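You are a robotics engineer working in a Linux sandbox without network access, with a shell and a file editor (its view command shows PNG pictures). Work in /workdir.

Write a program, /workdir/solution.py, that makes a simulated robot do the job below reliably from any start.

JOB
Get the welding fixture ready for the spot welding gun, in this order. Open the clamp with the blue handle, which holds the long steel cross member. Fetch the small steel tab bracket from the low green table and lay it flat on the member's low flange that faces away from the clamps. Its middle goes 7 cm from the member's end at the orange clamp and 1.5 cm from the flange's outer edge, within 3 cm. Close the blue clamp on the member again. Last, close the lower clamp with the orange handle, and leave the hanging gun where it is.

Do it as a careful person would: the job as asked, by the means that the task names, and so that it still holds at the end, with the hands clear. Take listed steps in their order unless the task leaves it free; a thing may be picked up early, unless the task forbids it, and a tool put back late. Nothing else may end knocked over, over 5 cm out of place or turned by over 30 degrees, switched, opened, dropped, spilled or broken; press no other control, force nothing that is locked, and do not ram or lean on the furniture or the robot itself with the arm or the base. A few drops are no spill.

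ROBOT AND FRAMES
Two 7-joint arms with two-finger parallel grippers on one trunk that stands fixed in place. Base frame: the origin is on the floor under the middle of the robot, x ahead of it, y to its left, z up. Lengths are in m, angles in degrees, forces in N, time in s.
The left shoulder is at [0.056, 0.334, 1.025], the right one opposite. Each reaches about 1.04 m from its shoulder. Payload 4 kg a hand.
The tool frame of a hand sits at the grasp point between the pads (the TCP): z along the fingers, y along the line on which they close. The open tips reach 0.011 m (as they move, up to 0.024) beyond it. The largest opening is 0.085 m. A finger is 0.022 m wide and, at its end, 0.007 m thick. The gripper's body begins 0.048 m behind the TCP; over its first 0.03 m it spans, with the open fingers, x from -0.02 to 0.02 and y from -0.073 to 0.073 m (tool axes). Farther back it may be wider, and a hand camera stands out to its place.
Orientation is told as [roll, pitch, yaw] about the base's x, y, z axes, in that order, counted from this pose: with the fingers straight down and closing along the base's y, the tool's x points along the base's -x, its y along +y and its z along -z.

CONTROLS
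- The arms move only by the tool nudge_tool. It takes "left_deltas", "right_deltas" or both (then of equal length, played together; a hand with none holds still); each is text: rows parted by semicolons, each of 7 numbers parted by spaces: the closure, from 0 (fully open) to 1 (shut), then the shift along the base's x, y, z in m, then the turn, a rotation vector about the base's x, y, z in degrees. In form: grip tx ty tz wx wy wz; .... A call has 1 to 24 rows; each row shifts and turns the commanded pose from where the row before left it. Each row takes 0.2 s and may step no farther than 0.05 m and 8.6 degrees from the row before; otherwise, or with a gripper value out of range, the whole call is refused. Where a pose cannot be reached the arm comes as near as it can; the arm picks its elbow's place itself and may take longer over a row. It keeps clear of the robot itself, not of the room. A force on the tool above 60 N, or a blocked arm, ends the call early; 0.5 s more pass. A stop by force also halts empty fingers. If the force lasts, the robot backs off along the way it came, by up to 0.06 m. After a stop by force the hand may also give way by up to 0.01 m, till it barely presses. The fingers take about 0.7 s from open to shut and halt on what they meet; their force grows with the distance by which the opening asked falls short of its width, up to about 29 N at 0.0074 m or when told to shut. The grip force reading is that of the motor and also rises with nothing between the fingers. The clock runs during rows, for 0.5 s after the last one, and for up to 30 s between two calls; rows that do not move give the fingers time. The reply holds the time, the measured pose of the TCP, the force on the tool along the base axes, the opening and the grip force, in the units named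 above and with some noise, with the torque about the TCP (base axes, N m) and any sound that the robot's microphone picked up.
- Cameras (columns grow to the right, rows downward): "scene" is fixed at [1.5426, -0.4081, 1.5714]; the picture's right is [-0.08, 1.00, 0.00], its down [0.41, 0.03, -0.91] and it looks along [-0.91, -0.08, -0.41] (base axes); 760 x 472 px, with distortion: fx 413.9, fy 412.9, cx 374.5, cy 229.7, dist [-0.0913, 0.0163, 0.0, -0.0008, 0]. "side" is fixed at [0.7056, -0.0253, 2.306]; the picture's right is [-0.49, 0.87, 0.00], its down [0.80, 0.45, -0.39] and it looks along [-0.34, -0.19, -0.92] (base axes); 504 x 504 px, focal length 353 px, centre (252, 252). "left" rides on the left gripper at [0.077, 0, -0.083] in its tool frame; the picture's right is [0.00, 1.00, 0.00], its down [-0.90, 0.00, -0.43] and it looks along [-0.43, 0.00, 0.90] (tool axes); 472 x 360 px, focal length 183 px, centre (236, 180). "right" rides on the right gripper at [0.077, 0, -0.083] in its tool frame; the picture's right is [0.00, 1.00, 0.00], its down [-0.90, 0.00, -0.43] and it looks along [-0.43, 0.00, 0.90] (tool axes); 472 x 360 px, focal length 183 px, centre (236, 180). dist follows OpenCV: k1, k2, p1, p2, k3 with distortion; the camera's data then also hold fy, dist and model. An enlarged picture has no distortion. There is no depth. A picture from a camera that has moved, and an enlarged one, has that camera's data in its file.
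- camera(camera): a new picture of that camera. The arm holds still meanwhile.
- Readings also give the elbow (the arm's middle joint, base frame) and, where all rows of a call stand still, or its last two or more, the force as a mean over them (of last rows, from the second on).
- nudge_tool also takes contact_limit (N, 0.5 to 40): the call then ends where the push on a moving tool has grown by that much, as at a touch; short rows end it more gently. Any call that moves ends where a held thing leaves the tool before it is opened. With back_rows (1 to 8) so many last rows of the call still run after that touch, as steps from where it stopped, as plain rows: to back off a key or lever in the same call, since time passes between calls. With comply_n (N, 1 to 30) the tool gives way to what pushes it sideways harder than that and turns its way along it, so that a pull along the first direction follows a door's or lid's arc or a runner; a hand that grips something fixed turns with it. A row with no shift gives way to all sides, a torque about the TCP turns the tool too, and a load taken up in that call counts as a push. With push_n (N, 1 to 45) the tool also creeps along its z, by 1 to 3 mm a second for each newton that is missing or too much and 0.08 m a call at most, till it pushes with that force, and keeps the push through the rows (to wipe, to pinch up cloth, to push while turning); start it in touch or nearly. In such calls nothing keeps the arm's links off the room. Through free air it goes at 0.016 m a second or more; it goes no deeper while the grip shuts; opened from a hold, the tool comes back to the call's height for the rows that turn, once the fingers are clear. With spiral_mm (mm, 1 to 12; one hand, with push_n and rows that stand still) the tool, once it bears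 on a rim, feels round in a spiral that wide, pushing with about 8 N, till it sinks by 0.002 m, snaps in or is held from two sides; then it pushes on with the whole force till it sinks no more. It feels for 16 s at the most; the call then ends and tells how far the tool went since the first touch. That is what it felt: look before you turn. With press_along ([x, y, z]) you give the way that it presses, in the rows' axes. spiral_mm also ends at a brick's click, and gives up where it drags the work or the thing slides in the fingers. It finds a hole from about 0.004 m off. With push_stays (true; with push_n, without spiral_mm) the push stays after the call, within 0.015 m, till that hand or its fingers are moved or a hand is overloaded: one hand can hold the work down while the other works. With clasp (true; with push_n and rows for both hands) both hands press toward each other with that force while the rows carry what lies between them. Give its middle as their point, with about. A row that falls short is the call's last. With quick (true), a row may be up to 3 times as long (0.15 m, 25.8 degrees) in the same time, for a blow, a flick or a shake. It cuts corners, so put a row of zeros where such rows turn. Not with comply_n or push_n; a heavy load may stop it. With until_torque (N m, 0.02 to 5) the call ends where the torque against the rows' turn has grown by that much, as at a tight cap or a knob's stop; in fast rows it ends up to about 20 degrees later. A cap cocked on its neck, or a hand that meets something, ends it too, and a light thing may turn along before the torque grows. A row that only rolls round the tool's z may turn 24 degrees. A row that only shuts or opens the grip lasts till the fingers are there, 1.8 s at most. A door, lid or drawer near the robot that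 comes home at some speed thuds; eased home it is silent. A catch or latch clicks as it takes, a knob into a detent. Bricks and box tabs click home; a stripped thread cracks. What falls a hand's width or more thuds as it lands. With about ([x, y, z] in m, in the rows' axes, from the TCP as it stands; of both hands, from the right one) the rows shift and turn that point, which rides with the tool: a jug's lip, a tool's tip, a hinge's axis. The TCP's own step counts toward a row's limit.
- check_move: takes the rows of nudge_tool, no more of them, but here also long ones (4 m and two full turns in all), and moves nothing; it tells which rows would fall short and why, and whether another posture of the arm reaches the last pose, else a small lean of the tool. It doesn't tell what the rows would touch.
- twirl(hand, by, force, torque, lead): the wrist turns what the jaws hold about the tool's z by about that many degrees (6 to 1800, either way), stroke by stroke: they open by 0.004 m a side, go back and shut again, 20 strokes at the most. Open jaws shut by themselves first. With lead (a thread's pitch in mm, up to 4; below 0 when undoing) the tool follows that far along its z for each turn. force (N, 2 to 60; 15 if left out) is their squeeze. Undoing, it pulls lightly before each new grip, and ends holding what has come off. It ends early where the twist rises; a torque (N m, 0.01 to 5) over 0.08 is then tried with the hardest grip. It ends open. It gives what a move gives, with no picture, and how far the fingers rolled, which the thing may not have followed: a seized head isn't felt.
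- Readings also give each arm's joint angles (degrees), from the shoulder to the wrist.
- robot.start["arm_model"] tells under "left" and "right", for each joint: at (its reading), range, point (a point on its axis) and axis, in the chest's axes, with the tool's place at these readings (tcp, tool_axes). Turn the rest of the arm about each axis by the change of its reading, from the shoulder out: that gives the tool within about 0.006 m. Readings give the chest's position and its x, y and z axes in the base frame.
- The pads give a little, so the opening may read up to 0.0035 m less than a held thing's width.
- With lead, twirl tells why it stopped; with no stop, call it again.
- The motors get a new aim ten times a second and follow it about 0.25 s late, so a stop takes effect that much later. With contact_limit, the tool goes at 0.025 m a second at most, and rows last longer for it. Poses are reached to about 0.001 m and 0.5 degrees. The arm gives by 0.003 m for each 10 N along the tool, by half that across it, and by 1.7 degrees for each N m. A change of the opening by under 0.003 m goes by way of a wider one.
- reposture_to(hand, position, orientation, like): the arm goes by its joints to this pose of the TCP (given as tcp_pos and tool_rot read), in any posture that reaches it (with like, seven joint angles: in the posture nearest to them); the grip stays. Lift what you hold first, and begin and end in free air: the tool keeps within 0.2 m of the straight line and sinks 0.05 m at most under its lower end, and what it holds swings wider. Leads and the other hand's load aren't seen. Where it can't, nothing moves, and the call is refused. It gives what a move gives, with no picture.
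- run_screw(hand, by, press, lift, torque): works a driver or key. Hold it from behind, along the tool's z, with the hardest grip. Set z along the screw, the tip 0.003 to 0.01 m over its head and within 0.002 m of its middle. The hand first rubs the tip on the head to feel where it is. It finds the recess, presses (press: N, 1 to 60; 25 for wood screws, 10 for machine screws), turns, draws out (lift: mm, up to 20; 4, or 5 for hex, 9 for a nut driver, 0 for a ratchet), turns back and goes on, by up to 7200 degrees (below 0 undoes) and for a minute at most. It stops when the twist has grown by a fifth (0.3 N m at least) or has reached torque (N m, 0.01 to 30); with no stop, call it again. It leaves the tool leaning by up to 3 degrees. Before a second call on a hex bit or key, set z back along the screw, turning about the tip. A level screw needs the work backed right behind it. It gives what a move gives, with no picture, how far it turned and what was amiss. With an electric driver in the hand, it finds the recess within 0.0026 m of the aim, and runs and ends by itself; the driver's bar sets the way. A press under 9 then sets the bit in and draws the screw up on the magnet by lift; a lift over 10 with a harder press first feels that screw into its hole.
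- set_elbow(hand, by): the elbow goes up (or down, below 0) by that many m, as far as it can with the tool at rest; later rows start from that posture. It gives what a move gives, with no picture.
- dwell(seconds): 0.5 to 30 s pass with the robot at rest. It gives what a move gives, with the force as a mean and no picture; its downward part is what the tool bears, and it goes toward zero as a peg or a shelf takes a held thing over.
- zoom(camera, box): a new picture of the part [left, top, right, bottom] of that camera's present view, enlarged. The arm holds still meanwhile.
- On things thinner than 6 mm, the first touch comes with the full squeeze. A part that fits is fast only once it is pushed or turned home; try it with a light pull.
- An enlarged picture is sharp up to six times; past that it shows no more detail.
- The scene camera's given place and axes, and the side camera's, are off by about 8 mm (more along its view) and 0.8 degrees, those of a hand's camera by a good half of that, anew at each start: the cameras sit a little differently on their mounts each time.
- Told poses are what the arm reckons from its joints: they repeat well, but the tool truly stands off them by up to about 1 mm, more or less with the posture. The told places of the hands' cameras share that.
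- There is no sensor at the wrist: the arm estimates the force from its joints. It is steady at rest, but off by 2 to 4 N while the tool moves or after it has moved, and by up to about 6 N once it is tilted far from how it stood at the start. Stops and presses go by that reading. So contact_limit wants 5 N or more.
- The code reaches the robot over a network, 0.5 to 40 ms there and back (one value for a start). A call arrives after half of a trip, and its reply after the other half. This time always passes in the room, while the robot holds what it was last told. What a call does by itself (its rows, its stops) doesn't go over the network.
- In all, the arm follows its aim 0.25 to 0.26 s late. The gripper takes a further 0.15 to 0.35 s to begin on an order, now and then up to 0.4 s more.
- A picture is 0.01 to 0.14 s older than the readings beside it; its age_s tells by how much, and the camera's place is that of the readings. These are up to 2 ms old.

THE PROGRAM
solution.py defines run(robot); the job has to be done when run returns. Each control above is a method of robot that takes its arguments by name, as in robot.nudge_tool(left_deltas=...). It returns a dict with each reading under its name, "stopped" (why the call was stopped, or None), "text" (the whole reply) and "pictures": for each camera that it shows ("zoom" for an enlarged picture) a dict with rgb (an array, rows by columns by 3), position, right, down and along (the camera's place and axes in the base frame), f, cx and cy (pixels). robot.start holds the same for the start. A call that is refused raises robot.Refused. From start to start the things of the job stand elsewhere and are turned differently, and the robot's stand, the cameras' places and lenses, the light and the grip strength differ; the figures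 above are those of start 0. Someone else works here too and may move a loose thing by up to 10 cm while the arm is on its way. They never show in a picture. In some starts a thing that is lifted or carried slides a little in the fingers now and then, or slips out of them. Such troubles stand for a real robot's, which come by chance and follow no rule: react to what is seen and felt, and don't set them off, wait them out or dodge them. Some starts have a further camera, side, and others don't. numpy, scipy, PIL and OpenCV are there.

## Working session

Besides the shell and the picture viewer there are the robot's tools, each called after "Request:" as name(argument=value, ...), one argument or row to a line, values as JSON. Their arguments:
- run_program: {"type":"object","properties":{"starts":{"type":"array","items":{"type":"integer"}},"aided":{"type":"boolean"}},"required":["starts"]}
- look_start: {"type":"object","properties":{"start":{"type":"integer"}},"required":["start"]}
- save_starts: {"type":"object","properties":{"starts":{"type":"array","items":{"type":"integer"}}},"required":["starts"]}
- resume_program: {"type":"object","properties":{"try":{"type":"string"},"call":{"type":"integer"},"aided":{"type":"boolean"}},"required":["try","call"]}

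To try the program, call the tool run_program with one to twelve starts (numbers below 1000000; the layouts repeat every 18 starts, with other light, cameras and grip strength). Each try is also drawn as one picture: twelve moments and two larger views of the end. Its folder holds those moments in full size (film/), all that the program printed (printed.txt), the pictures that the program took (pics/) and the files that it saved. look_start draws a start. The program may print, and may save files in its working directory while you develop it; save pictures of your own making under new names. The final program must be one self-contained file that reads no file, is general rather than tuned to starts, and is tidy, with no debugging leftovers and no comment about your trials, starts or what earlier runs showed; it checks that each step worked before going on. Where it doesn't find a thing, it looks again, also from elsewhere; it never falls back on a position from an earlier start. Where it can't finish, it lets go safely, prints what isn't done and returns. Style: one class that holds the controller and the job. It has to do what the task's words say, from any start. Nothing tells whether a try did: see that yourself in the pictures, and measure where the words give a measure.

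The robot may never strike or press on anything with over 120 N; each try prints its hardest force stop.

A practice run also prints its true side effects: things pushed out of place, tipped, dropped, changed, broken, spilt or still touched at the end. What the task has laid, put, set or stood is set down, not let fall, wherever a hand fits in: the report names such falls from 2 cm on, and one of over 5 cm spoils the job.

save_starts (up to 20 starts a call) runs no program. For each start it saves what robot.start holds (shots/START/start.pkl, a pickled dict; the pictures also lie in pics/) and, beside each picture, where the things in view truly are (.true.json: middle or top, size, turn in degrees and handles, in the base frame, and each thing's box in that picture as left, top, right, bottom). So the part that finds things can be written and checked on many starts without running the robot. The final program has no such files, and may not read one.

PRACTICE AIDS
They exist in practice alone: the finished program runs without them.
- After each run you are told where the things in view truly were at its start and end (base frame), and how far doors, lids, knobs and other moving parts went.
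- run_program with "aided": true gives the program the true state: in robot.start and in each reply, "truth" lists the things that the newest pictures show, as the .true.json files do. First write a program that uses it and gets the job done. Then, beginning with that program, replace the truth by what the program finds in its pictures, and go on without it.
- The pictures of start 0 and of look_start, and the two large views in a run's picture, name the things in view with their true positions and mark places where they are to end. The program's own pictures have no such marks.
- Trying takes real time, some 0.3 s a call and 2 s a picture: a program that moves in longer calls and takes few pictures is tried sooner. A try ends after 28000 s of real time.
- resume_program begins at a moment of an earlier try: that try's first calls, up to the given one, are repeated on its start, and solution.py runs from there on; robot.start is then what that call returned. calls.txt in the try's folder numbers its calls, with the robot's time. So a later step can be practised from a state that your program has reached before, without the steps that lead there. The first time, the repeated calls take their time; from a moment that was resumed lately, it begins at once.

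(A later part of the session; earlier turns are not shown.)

View /workdir/dev/m0.png

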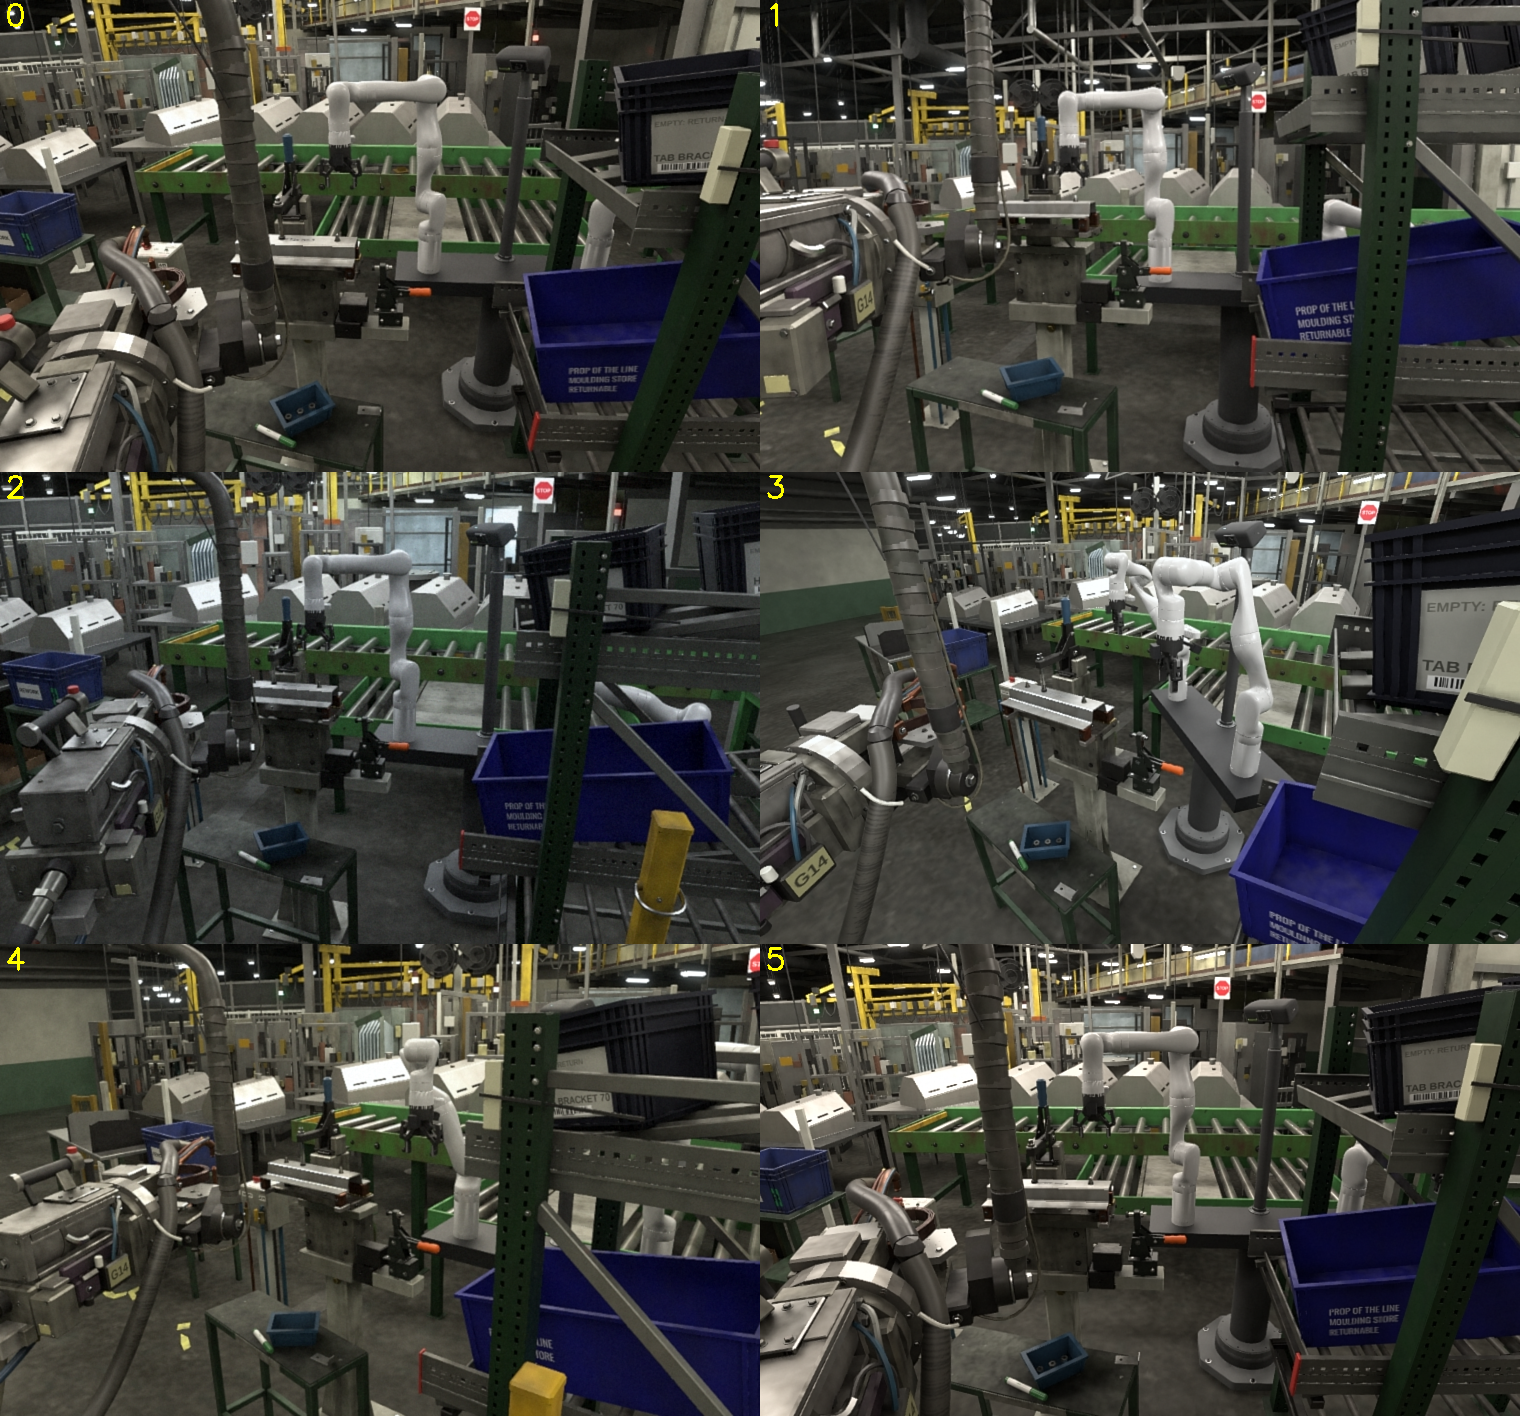

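View /workdir/dev/m1.png

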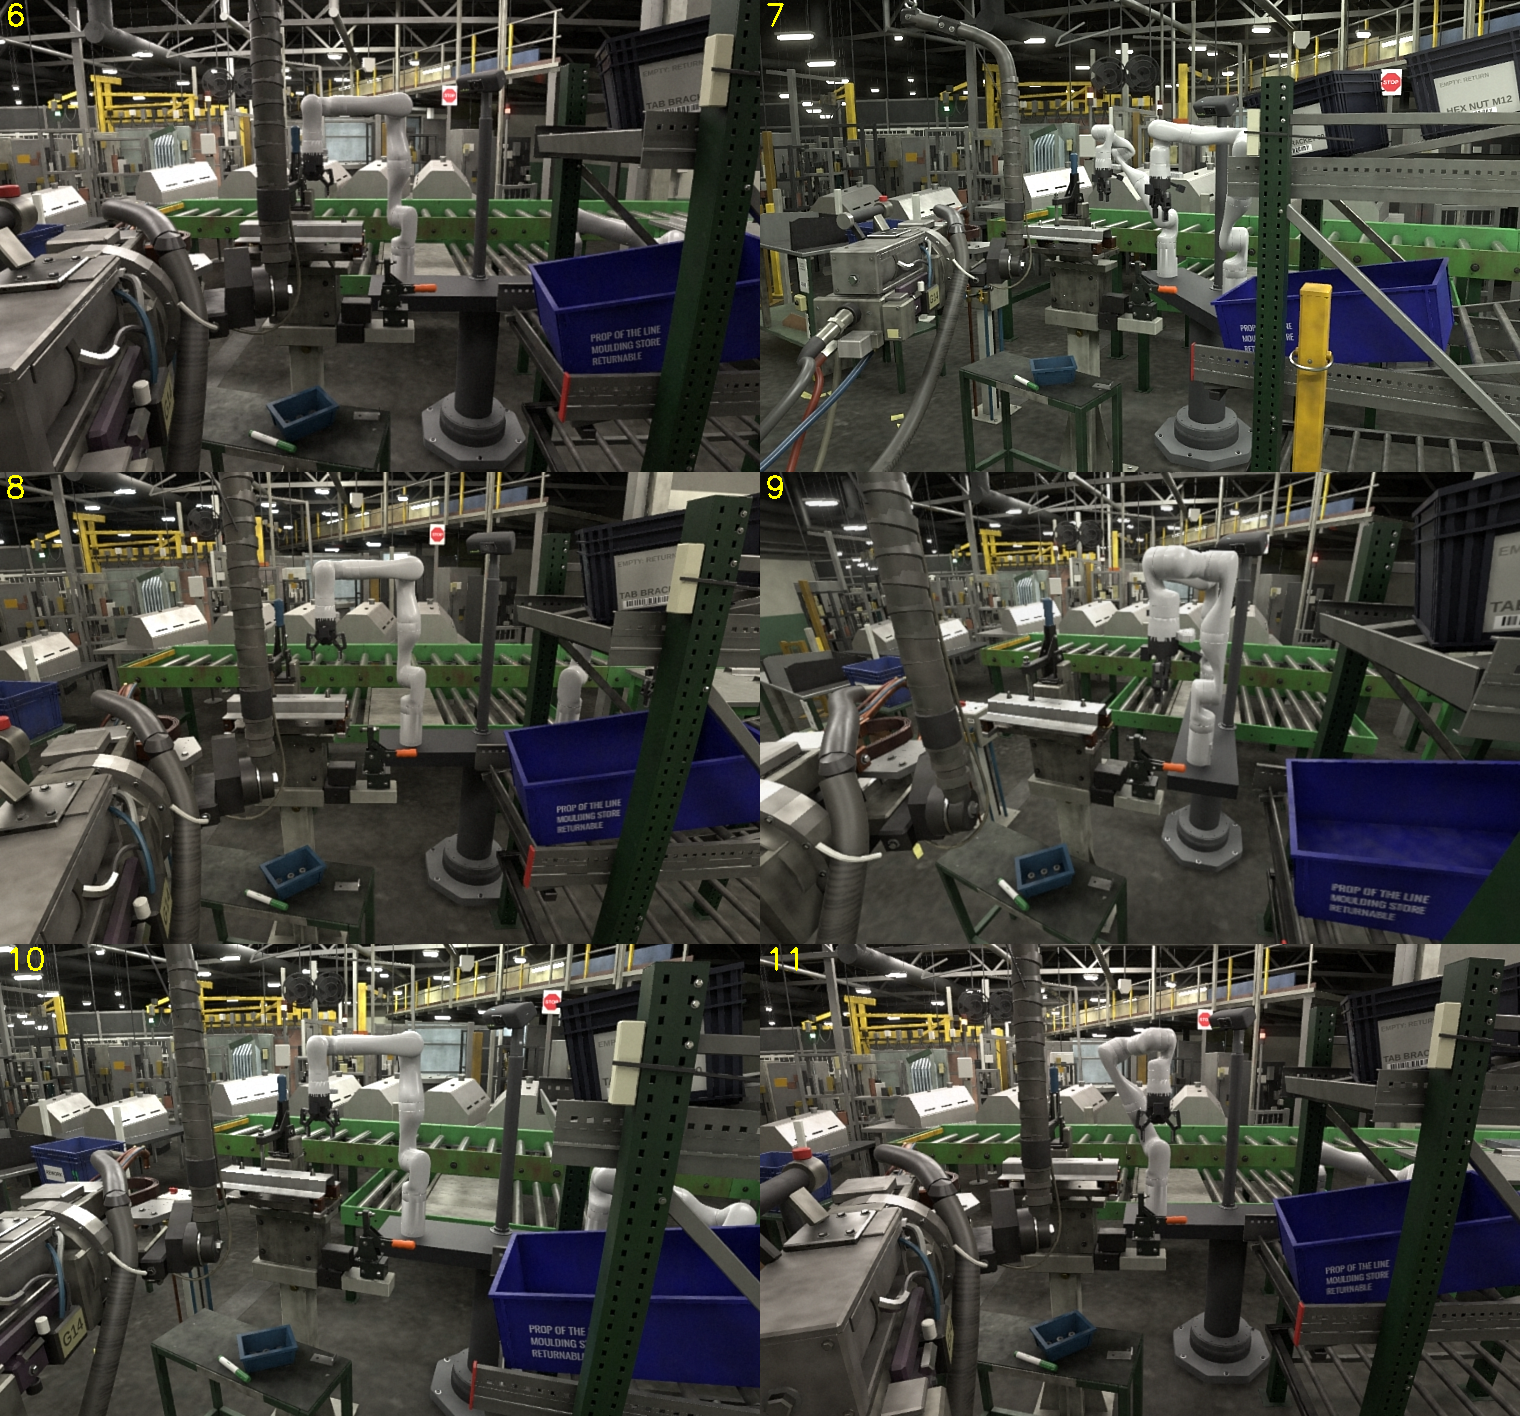

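View /workdir/dev/m2.png

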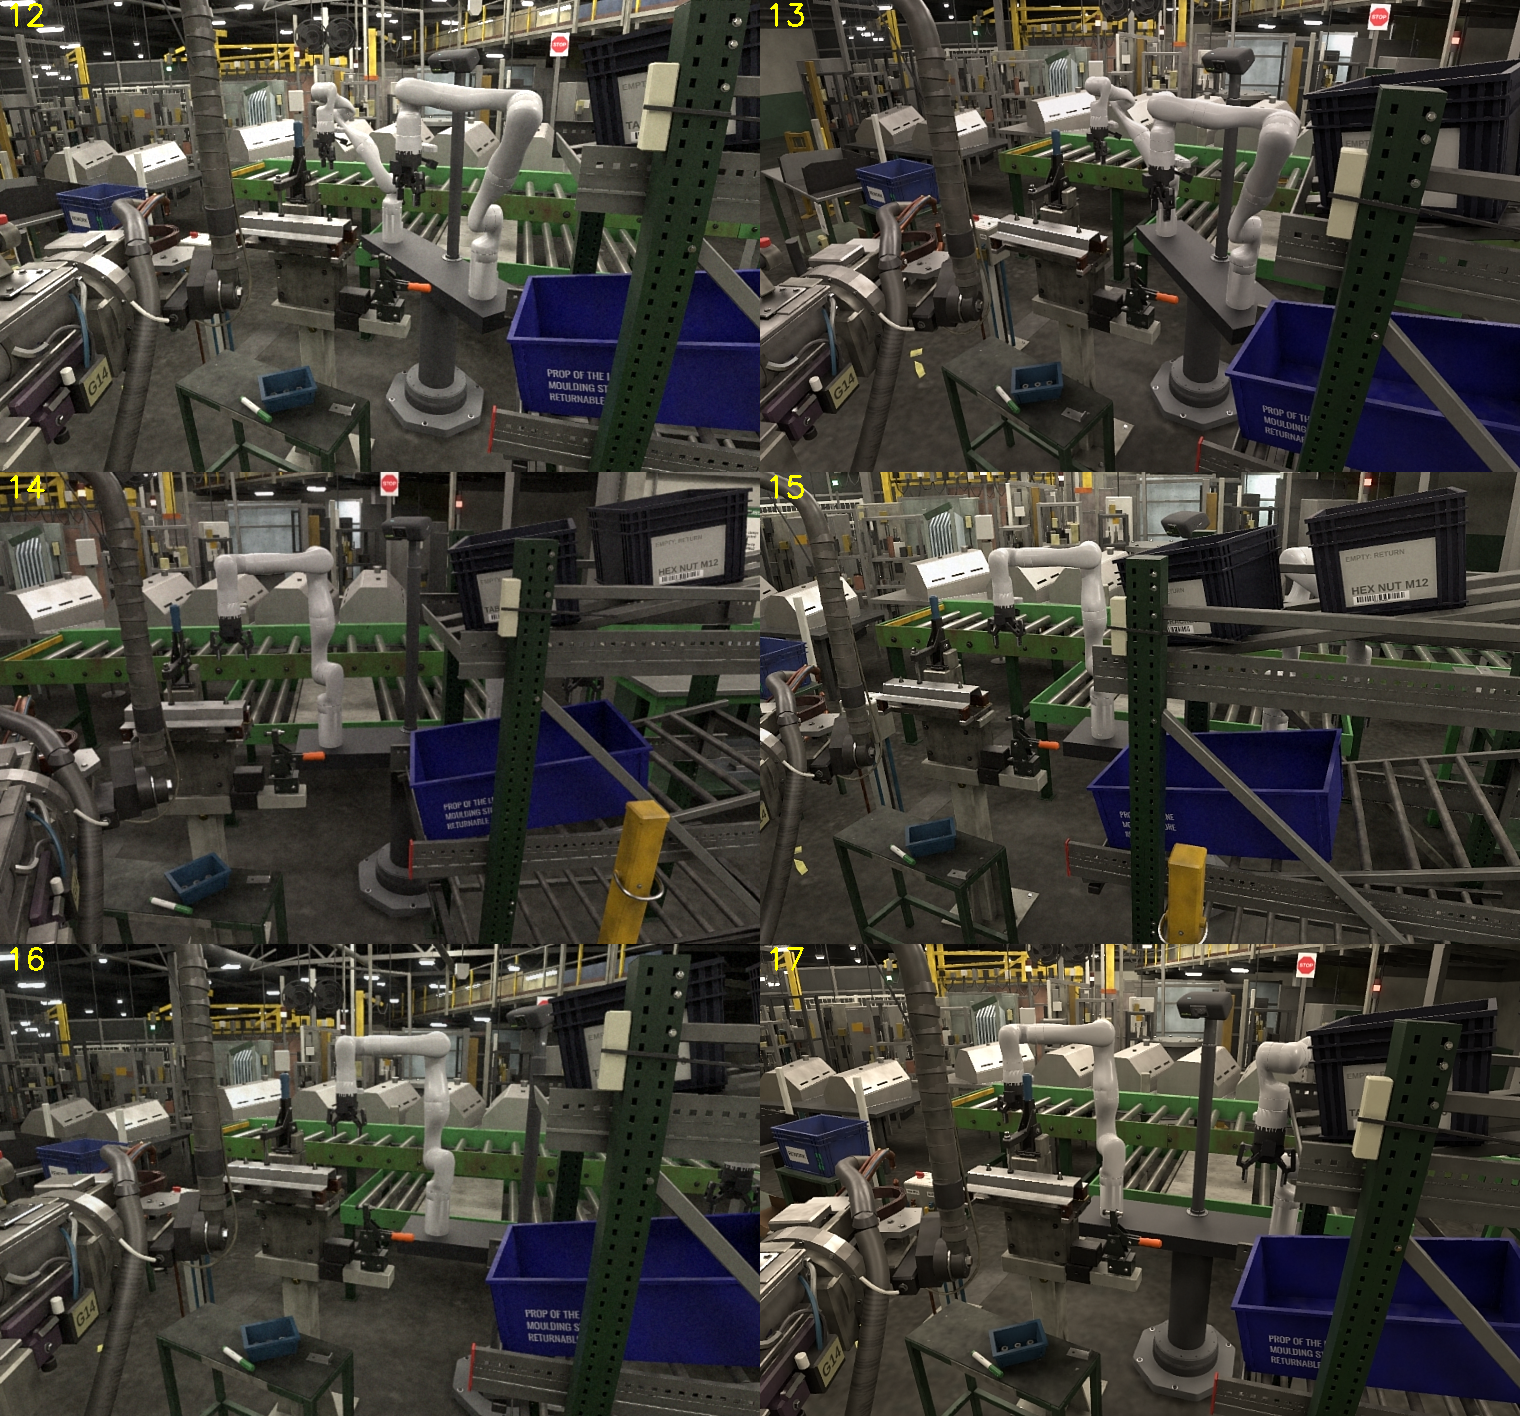

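```bash
cd /workdir; cat > solution.py <<'E'
import numpy as np, pickle
def proj(p,X):
    d=np.asarray(X)-p['position']; z=d@p['along']; x=d@p['right']/z; y=d@p['down']/z
    if 'dist' in p:
        k1,k2,p1,p2,k3=p['dist']; r=x*x+y*y; s=1+k1*r+k2*r*r
        x,y=x*s,y*s
    return p['f']*x+p['cx'],p.get('fy',p['f'])*y+p['cy'],z
def run(robot):
    s=robot.start
    print(s['truth'] if not isinstance(s['truth'],list) else 'list')
    T={t['name']:t for t in s['truth']}
    for cam in ('scene','side'):
        p=s['pictures'][cam]
        for n,r in (('blue clamp arm',0.22),('orange clamp arm',0.17),('steel tab bracket',0.12)):
            u,v,z=proj(p,T[n]['centre']); h=r*p['f']/z
            H,W=p['rgb'].shape[:2]
            box=[int(max(0,u-h)),int(max(0,v-h)),int(min(W,u+h)),int(min(H,v+h))]
            o=robot.zoom(camera=cam,box=box)
            print(box,o['text'],{k:(v if k!='rgb' else v.shape) for k,v in o['pictures']['zoom'].items()})
    o=robot.check_move(right_deltas="0 0 0 0.1 0 0 0; 0 1.5 0 0 0 0 0")
    print({k:v for k,v in o.items() if k!='truth'})
    o=robot.nudge_tool(right_deltas="0 0 0 0.01 0 0 0")
    print({k:(v if k!='pictures' else list(v)) for k,v in o.items() if k!='truth'})
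E
```

```text
(no output)
```

Request:
run_program(
  starts=[3,10],
  aided=true,
)

```text
start 3: the program ran to its end; ended at 1 s after 8 calls; force stops 0; side effects: none; picture: runs/002_start3/film.png
truly, at the start (base frame, m): blue clamp handle middle [0.637, 0.142, 1.278], turned to -0.0 degrees (shut 0.0, open 88.0); steel tab bracket middle [0.742, 0.534, 0.591], turned 135.0 degrees; weld spot on the fixture's member top [0.679, 0.365, 1.068], turned 135.0 degrees; orange clamp handle middle [0.403, 0.393, 0.88], turned to 88.0 degrees (shut 0.0, open 88.0); orange clamp arm middle [0.46, 0.336, 0.936], turned to 88.0 degrees (shut -3.0, open 91.0); steel cross member middle [0.7, 0.262, 1.084], turned 135.0 degrees; blue clamp arm middle [0.699, 0.204, 1.185], turned to -0.2 degrees (shut -3.0, open 91.0)
truly, at the end (base frame, m): blue clamp handle middle [0.637, 0.142, 1.278], turned to -0.0 degrees (shut 0.0, open 88.0); steel tab bracket middle [0.742, 0.534, 0.591], turned 135.0 degrees; weld spot on the fixture's member top [0.679, 0.365, 1.068], turned 135.0 degrees; orange clamp handle middle [0.403, 0.393, 0.88], turned to 88.0 degrees (shut 0.0, open 88.0); orange clamp arm middle [0.46, 0.336, 0.936], turned to 88.0 degrees (shut -3.0, open 91.0); steel cross member middle [0.7, 0.262, 1.084], turned 135.0 degrees; blue clamp arm middle [0.699, 0.204, 1.185], turned to -0.2 degrees (shut -3.0, open 91.0)
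truly, parts that move: blue clamp handle turns from 0 (shut) to 88 (open) degrees: -0 at the start, -0 to -0 on the way, -0 at the end; orange clamp handle turns from 0 (shut) to 88 (open) degrees: 88 at the start, 88 to 88 on the way, 88 at the end; orange clamp arm turns from -3 (shut) to 91 (open) degrees: 88 at the start, 88 to 88 on the way, 88 at the end; blue clamp arm turns from -3 (shut) to 91 (open) degrees: -0.2 at the start, -0.2 to -0.2 on the way, -0.2 at the end
75]), 'along': array([ 0.2833, -0.3464, -0.8943]), 'f': 1727.7, 'cx': 341.0, 'cy': -135.8, 'age_s': 0.039, 'rgb': (504, 504, 3)}
[50, 358, 143, 450] 5.42 times; it has an f, cx and cy of its own {'position': array([0.2335, 0.5202, 2.0959]), 'right': array([-0.7742, -0.633 ,  0.    ]), 'down': array([-0.5661,  0.6923, -0.4475]), 'along': array([ 0.2833, -0.3464, -0.8943]), 'f': 3102.5, 'cx': 1094.7, 'cy': -571.7, 'age_s': 0.046, 'rgb': (504, 504, 3)}
{'stopped': None, 'text': 'right hand would fall short: row 2 (row 2: joint 6, 7 at its end (1 is at the shoulder); short by 1.328 m and 0.0 degrees; no clear posture reaches the last pose from here)', 'right hand would fall short': 'row 2 (row 2: joint 6, 7 at its end (1 is at the shoulder); short by 1.328 m and 0.0 degrees; no clear posture reaches the last pose from here)', 'pictures': {}}
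{'stopped': None, 'text': "t: 1.0\nleft_tcp_pos: [0.3739, 0.3353, 1.1293]\nleft_tool_rot: [0.0, -0.1, 0.0]\nleft_force: [-0.8, 0.6, -0.3]\nleft_wrist_torque: [-0.19, -0.13, 0.11]\nleft_grip_width: 0.0851\nleft_grasp_force: 0.1\nleft_joint angles: [-109.5, -21.7, -76.6, 89.9, -21.2, 94.9, -148.0]\nleft_elbow: [0.104, 0.1751, 1.4139]\nright_tcp_pos: [0.3736, -0.3354, 1.1388]\nright_tool_rot: [0.1, 0.0, 0.0]\nright_force: [-0.2, -0.4, -1.5]\nright_wrist_torque: [0.06, -0.06, -0.13]\nright_grip_width: 0.0851\nright_grasp_force: 0.1\nright_joint angles: [116.0, -40.3, 60.7, 91.0, 36.2, 107.6, 130.3]\nright_elbow: [0.185, -0.567, 1.349]\nright joints allow a turn about the tool's z of: [350.0, -50.0]\nchest position: [-0.0001, 0.0, 1.0248]\nchest axes: [[1.0, 0.0, 0.0], [0.0, 1.0, 0.0], [0.0, 0.0, 1.0]]", 't': 1.0, 'left_tcp_pos': [0.3739, 0.3353, 1.1293], 'left_tool_rot': [0.0, -0.1, 0.0], 'left_force': [-0.8, 0.6, -0.3], 'left_wrist_torque': [-0.19, -0.13, 0.11], 'left_grip_width': 0.0851, 'left_grasp_force': 0.1, 'left_joint angles': [-109.5, -21.7, -76.6, 89.9, -21.2, 94.9, -148.0], 'left_elbow': [0.104, 0.1751, 1.4139], 'right_tcp_pos': [0.3736, -0.3354, 1.1388], 'right_tool_rot': [0.1, 0.0, 0.0], 'right_force': [-0.2, -0.4, -1.5], 'right_wrist_torque': [0.06, -0.06, -0.13], 'right_grip_width': 0.0851, 'right_grasp_force': 0.1, 'right_joint angles': [116.0, -40.3, 60.7, 91.0, 36.2, 107.6, 130.3], 'right_elbow': [0.185, -0.567, 1.349], "right joints allow a turn about the tool's z of": [350.0, -50.0], 'chest position': [-0.0001, 0.0, 1.0248], 'chest axes': [[1.0, 0.0, 0.0], [0.0, 1.0, 0.0], [0.0, 0.0, 1.0]], 'pictures': []}

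start 10: the program ran to its end; ended at 1 s after 8 calls; force stops 0; side effects: none; picture: runs/002_start10/film.png
truly, at the start (base frame, m): blue clamp handle middle [0.451, -0.65, 1.278], turned to -0.0 degrees (shut 0.0, open 88.0); steel tab bracket middle [0.662, -0.451, 0.591], turned 90.0 degrees; weld spot on the fixture's member top [0.638, -0.522, 1.068], turned 90.0 degrees; orange clamp handle middle [0.463, -0.307, 0.88], turned to 88.0 degrees (shut 0.0, open 88.0); rack roller middle [0.625, 0.584, 0.43], turned to 0.0 degrees (shut 0.0, open 360.0); rack roller middle [0.625, 0.485, 0.421], turned to 0.0 degrees (shut 0.0, open 360.0); rack roller middle [0.625, 0.684, 0.439], turned to 0.0 degrees (shut 0.0, open 360.0); blue clamp arm middle [0.539, -0.65, 1.185], turned to -0.2 degrees (shut -3.0, open 91.0); rack roller middle [0.625, 0.385, 0.412], turned to 0.0 degrees (shut 0.0, open 360.0); steel cross member middle [0.58, -0.61, 1.084], turned 90.0 degrees; orange clamp arm middle [0.463, -0.388, 0.936], turned to 88.0 degrees (shut -3.0, open 91.0); rack roller middle [0.625, 0.285, 0.404], turned to 0.0 degrees (shut 0.0, open 360.0)
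truly, at the end (base frame, m): blue clamp handle middle [0.451, -0.65, 1.278], turned to -0.0 degrees (shut 0.0, open 88.0); steel tab bracket middle [0.662, -0.451, 0.591], turned 90.0 degrees; weld spot on the fixture's member top [0.638, -0.522, 1.068], turned 90.0 degrees; orange clamp handle middle [0.463, -0.307, 0.88], turned to 88.0 degrees (shut 0.0, open 88.0); rack roller middle [0.625, 0.584, 0.43], turned to 0.0 degrees (shut 0.0, open 360.0); rack roller middle [0.625, 0.485, 0.421], turned to 0.0 degrees (shut 0.0, open 360.0); blue clamp arm middle [0.539, -0.65, 1.185], turned to -0.2 degrees (shut -3.0, open 91.0); rack roller middle [0.625, 0.684, 0.439], turned to 0.0 degrees (shut 0.0, open 360.0); rack roller middle [0.625, 0.385, 0.412], turned to 0.0 degrees (shut 0.0, open 360.0); steel cross member middle [0.58, -0.61, 1.084], turned 90.0 degrees; orange clamp arm middle [0.463, -0.388, 0.936], turned to 88.0 degrees (shut -3.0, open 91.0); rack roller middle [0.625, 0.285, 0.404], turned to 0.0 degrees (shut 0.0, open 360.0)
truly, parts that move: blue clamp handle turns from 0 (shut) to 88 (open) degrees: -0 at the start, -0 to -0 on the way, -0 at the end; orange clamp handle turns from 0 (shut) to 88 (open) degrees: 88 at the start, 88 to 88 on the way, 88 at the end; rack roller turns from 0 (shut) to 360 (open) degrees: 0 at the start, 0 to 0 on the way, 0 at the end; rack roller turns from 0 (shut) to 360 (open) degrees: 0 at the start, 0 to 0 on the way, 0 at the end; rack roller turns from 0 (shut) to 360 (open) degrees: 0 at the start, 0 to 0 on the way, 0 at the end; blue clamp arm turns from -3 (shut) to 91 (open) degrees: -0.2 at the start, -0.2 to -0.2 on the way, -0.2 at the end; rack roller turns from 0 (shut) to 360 (open)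 degrees: 0 at the start, 0 to 0 on the way, 0 at the end; orange clamp arm turns from -3 (shut) to 91 (open) degrees: 88 at the start, 88 to 88 on the way, 88 at the end
7975, -0.4226]), 'along': array([-0.2008, -0.3718, -0.9063]), 'f': 2028.8, 'cx': 301.8, 'cy': -102.6, 'age_s': 0.023, 'rgb': (504, 504, 3)}
[103, 376, 202, 476] 5.04 times; it has an f, cx and cy of its own {'position': array([ 0.6058, -0.054 ,  2.2784]), 'right': array([-0.8799,  0.4752,  0.    ]), 'down': array([ 0.4307,  0.7975, -0.4226]), 'along': array([-0.2008, -0.3718, -0.9063]), 'f': 3489.5, 'cx': 753.5, 'cy': -625.0, 'age_s': 0.033, 'rgb': (504, 504, 3)}
{'stopped': None, 'text': 'right hand would fall short: row 2 (row 2: joint 6 at its end (1 is at the shoulder); short by 1.251 m and 0.0 degrees; no clear posture reaches the last pose from here)', 'right hand would fall short': 'row 2 (row 2: joint 6 at its end (1 is at the shoulder); short by 1.251 m and 0.0 degrees; no clear posture reaches the last pose from here)', 'pictures': {}}
{'stopped': None, 'text': "t: 0.9\nleft_tcp_pos: [0.2781, 0.5605, 0.4493]\nleft_tool_rot: [-0.1, 0.0, 0.2]\nleft_force: [-0.1, 0.3, 0.0]\nleft_wrist_torque: [-0.03, -0.04, 0.0]\nleft_grip_width: 0.0852\nleft_grasp_force: 0.0\nleft_joint angles: [90.0, -104.6, 136.5, 114.4, 127.9, 57.5, 137.7]\nleft_elbow: [0.0771, 0.738, 0.923]\nright_tcp_pos: [0.1741, -0.6558, 1.1393]\nright_tool_rot: [0.0, 0.0, 0.0]\nright_force: [-2.2, 0.2, -0.9]\nright_wrist_torque: [0.0, -0.33, 0.02]\nright_grip_width: 0.0852\nright_grasp_force: 0.1\nright_joint angles: [-39.4, 3.9, 34.7, 85.9, -2.2, 90.8, -106.0]\nright_elbow: [0.0812, -0.3551, 1.4441]\nright joints allow a turn about the tool's z of: [70.0, -280.0]\nchest position: [0.0002, 0.0002, 1.0249]\nchest axes: [[1.0, 0.0, 0.0], [0.0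, 1.0, 0.0], [0.0, 0.0, 1.0]]", 't': 0.9, 'left_tcp_pos': [0.2781, 0.5605, 0.4493], 'left_tool_rot': [-0.1, 0.0, 0.2], 'left_force': [-0.1, 0.3, 0.0], 'left_wrist_torque': [-0.03, -0.04, 0.0], 'left_grip_width': 0.0852, 'left_grasp_force': 0.0, 'left_joint angles': [90.0, -104.6, 136.5, 114.4, 127.9, 57.5, 137.7], 'left_elbow': [0.0771, 0.738, 0.923], 'right_tcp_pos': [0.1741, -0.6558, 1.1393], 'right_tool_rot': [0.0, 0.0, 0.0], 'right_force': [-2.2, 0.2, -0.9], 'right_wrist_torque': [0.0, -0.33, 0.02], 'right_grip_width': 0.0852, 'right_grasp_force': 0.1, 'right_joint angles': [-39.4, 3.9, 34.7, 85.9, -2.2, 90.8, -106.0], 'right_elbow': [0.0812, -0.3551, 1.4441], "right joints allow a turn about the tool's z of": [70.0, -280.0], 'chest position': [0.0002, 0.0002, 1.0249], 'chest axes': [[1.0, 0.0, 0.0], [0.0, 1.0, 0.0], [0.0, 0.0, 1.0]], 'pictures': []}
```

```bash
cd /workdir; ls runs/002_start3 runs/002_start3/pics runs/002_start3/film; cat runs/002_start3/calls.txt; cat > dev/tile.py <<'E'
import sys,cv2,numpy as np,os
out=sys.argv[1]; n=int(sys.argv[2]); H=int(sys.argv[3]); fs=sys.argv[4:]
ims=[]
for f in fs:
    im=cv2.imread(f); im=cv2.resize(im,(int(im.shape[1]*H/im.shape[0]),H),interpolation=cv2.INTER_AREA if H<im.shape[0] else cv2.INTER_CUBIC)
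    if os.environ.get('G'): im=(255*(im/255.)**float(os.environ['G'])).astype(np.uint8)
    cv2.putText(im,'/'.join(f.split('/')[1:]).replace('pics/','').replace('.png',''),(3,14),0,0.45,(0,255,255),1); ims.append(im)
rows=[np.hstack(ims[i:i+n]) for i in range(0,len(ims),n)]
W=max(r.shape[1] for r in rows)
cv2.imwrite(out,np.vstack([np.pad(r,((0,0),(0,W-r.shape[1]),(0,0))) for r in rows]))
E
G=0.7 python3 dev/tile.py dev/t.png 3 600 runs/002_start3/pics/*zoom*.png;G=0.7 python3 dev/tile.py dev/t2.png 3 600 runs/002_start10/pics/*zoom*.png
```

```text
runs/002_start3:
calls.txt
film
film.png
pics
printed.txt
solution.py

runs/002_start3/film:
00_0s.png
01_0s.png
02_0s.png
03_0s.png
04_0s.png
05_0s.png
06_1s.png
07_1s.png
08_1s.png
09_1s.png
10_1s.png
11_1s.png

runs/002_start3/pics:
000_left.json
000_left.png
000_right.json
000_right.png
000_scene.json
000_scene.png
000_side.json
000_side.png
001_zoom.json
001_zoom.png
002_zoom.json
002_zoom.png
003_zoom.json
003_zoom.png
004_zoom.json
004_zoom.png
005_zoom.json
005_zoom.png
006_zoom.json
006_zoom.png
1 0.1 s zoom
2 0.1 s zoom
3 0.1 s zoom
4 0.1 s zoom
5 0.2 s zoom
6 0.2 s zoom
7 0.2 s check_move
8 1.0 s nudge_tool
```

View /workdir/dev/t.png

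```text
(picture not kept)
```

View /workdir/dev/t2.png

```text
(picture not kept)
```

```bash
cd /workdir; cat > dev/lib.py <<'E'
import pickle,json,glob,numpy as np,cv2
def load(i):
    s=pickle.load(open(f'/workdir/shots/{i}/start.pkl','rb'))
    T={}
    for f in glob.glob(f'/workdir/shots/{i}/pics/*.true.json'):
        for t in json.load(open(f))['things']: T[t['name']]=t
    b=T['blue clamp handle']; yaw=np.radians(round(np.degrees(np.arctan2(b['axis'][1],b['axis'][0]))+90))
    F=np.eye(4); F[:2,:2]=[[np.cos(yaw),-np.sin(yaw)],[np.sin(yaw),np.cos(yaw)]]; F[:2,3]=b['pivot'][:2]
    if abs(yaw-np.pi/4)<.01 and abs(b['pivot'][0]-.636)<.001: F[:2,3]=[0.6364,0.1414]
    return s,T,F
def proj(p,X):
    d=np.asarray(X,float)-p['position']; z=d@p['along']; x=d@p['right']/z; y=d@p['down']/z
    if p.get('dist') is not None:
        k1,k2,p1,p2,k3=p['dist']; r=x*x+y*y; s=1+k1*r+k2*r*r+k3*r**3
        x,y=x*s+2*p1*x*y+p2*(r+2*x*x),y*s+p1*(r+2*y*y)+2*p2*x*y
    return np.stack([p['f']*x+p['cx'],p.get('fy',p['f'])*y+p['cy']],-1),z
def ray(p,uv):
    K=np.array([[p['f'],0,p['cx']],[0,p.get('fy',p['f']),p['cy']],[0,0,1.]])
    x,y=cv2.undistortPoints(np.array([[uv]],float),K,np.array(p.get('dist',np.zeros(5)),float))[0,0]
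    d=np.array(p['along'])+x*np.array(p['right'])+y*np.array(p['down']); return d/np.linalg.norm(d)
def infix(p,F):
    q=dict(p); q['position']=F[:3,:3].T@(np.array(p['position'])-F[:3,3])
    for k in('right','down','along'): q[k]=F[:3,:3].T@np.array(p[k])
    return q
def tri(obs):
    A=np.zeros((3,3));b=np.zeros(3);L=[]
    for p,uv in obs:
        d=ray(p,uv);M=np.eye(3)-np.outer(d,d);A+=M;b+=M@p['position'];L.append((M,p['position']))
    X=np.linalg.solve(A,b); return X.round(4),[round(float(np.linalg.norm(M@(X-o))),3) for M,o in L]
def cam(i,c='scene'):
    s,T,F=load(i); return infix(s['pictures'][c],F)
def pic(path,F=None):
    p=json.load(open(path.replace('.png','.json'))); p={k:(np.array(v) if isinstance(v,list) else v) for k,v in p.items()}
    p['rgb']=cv2.imread(path)[:,:,::-1].copy()
    return p if F is None else infix(p,F)
def onplane(p,uv,ax,val):
    d=ray(p,uv); return (p['position']+d*(val-p['position'][ax])/d[ax]).round(4)
E
G=0.7 python3 dev/tile.py dev/t.png 3 504 shots/{4,14,15,7,13,17}/pics/000_side.png
```

```text
(no output)
```

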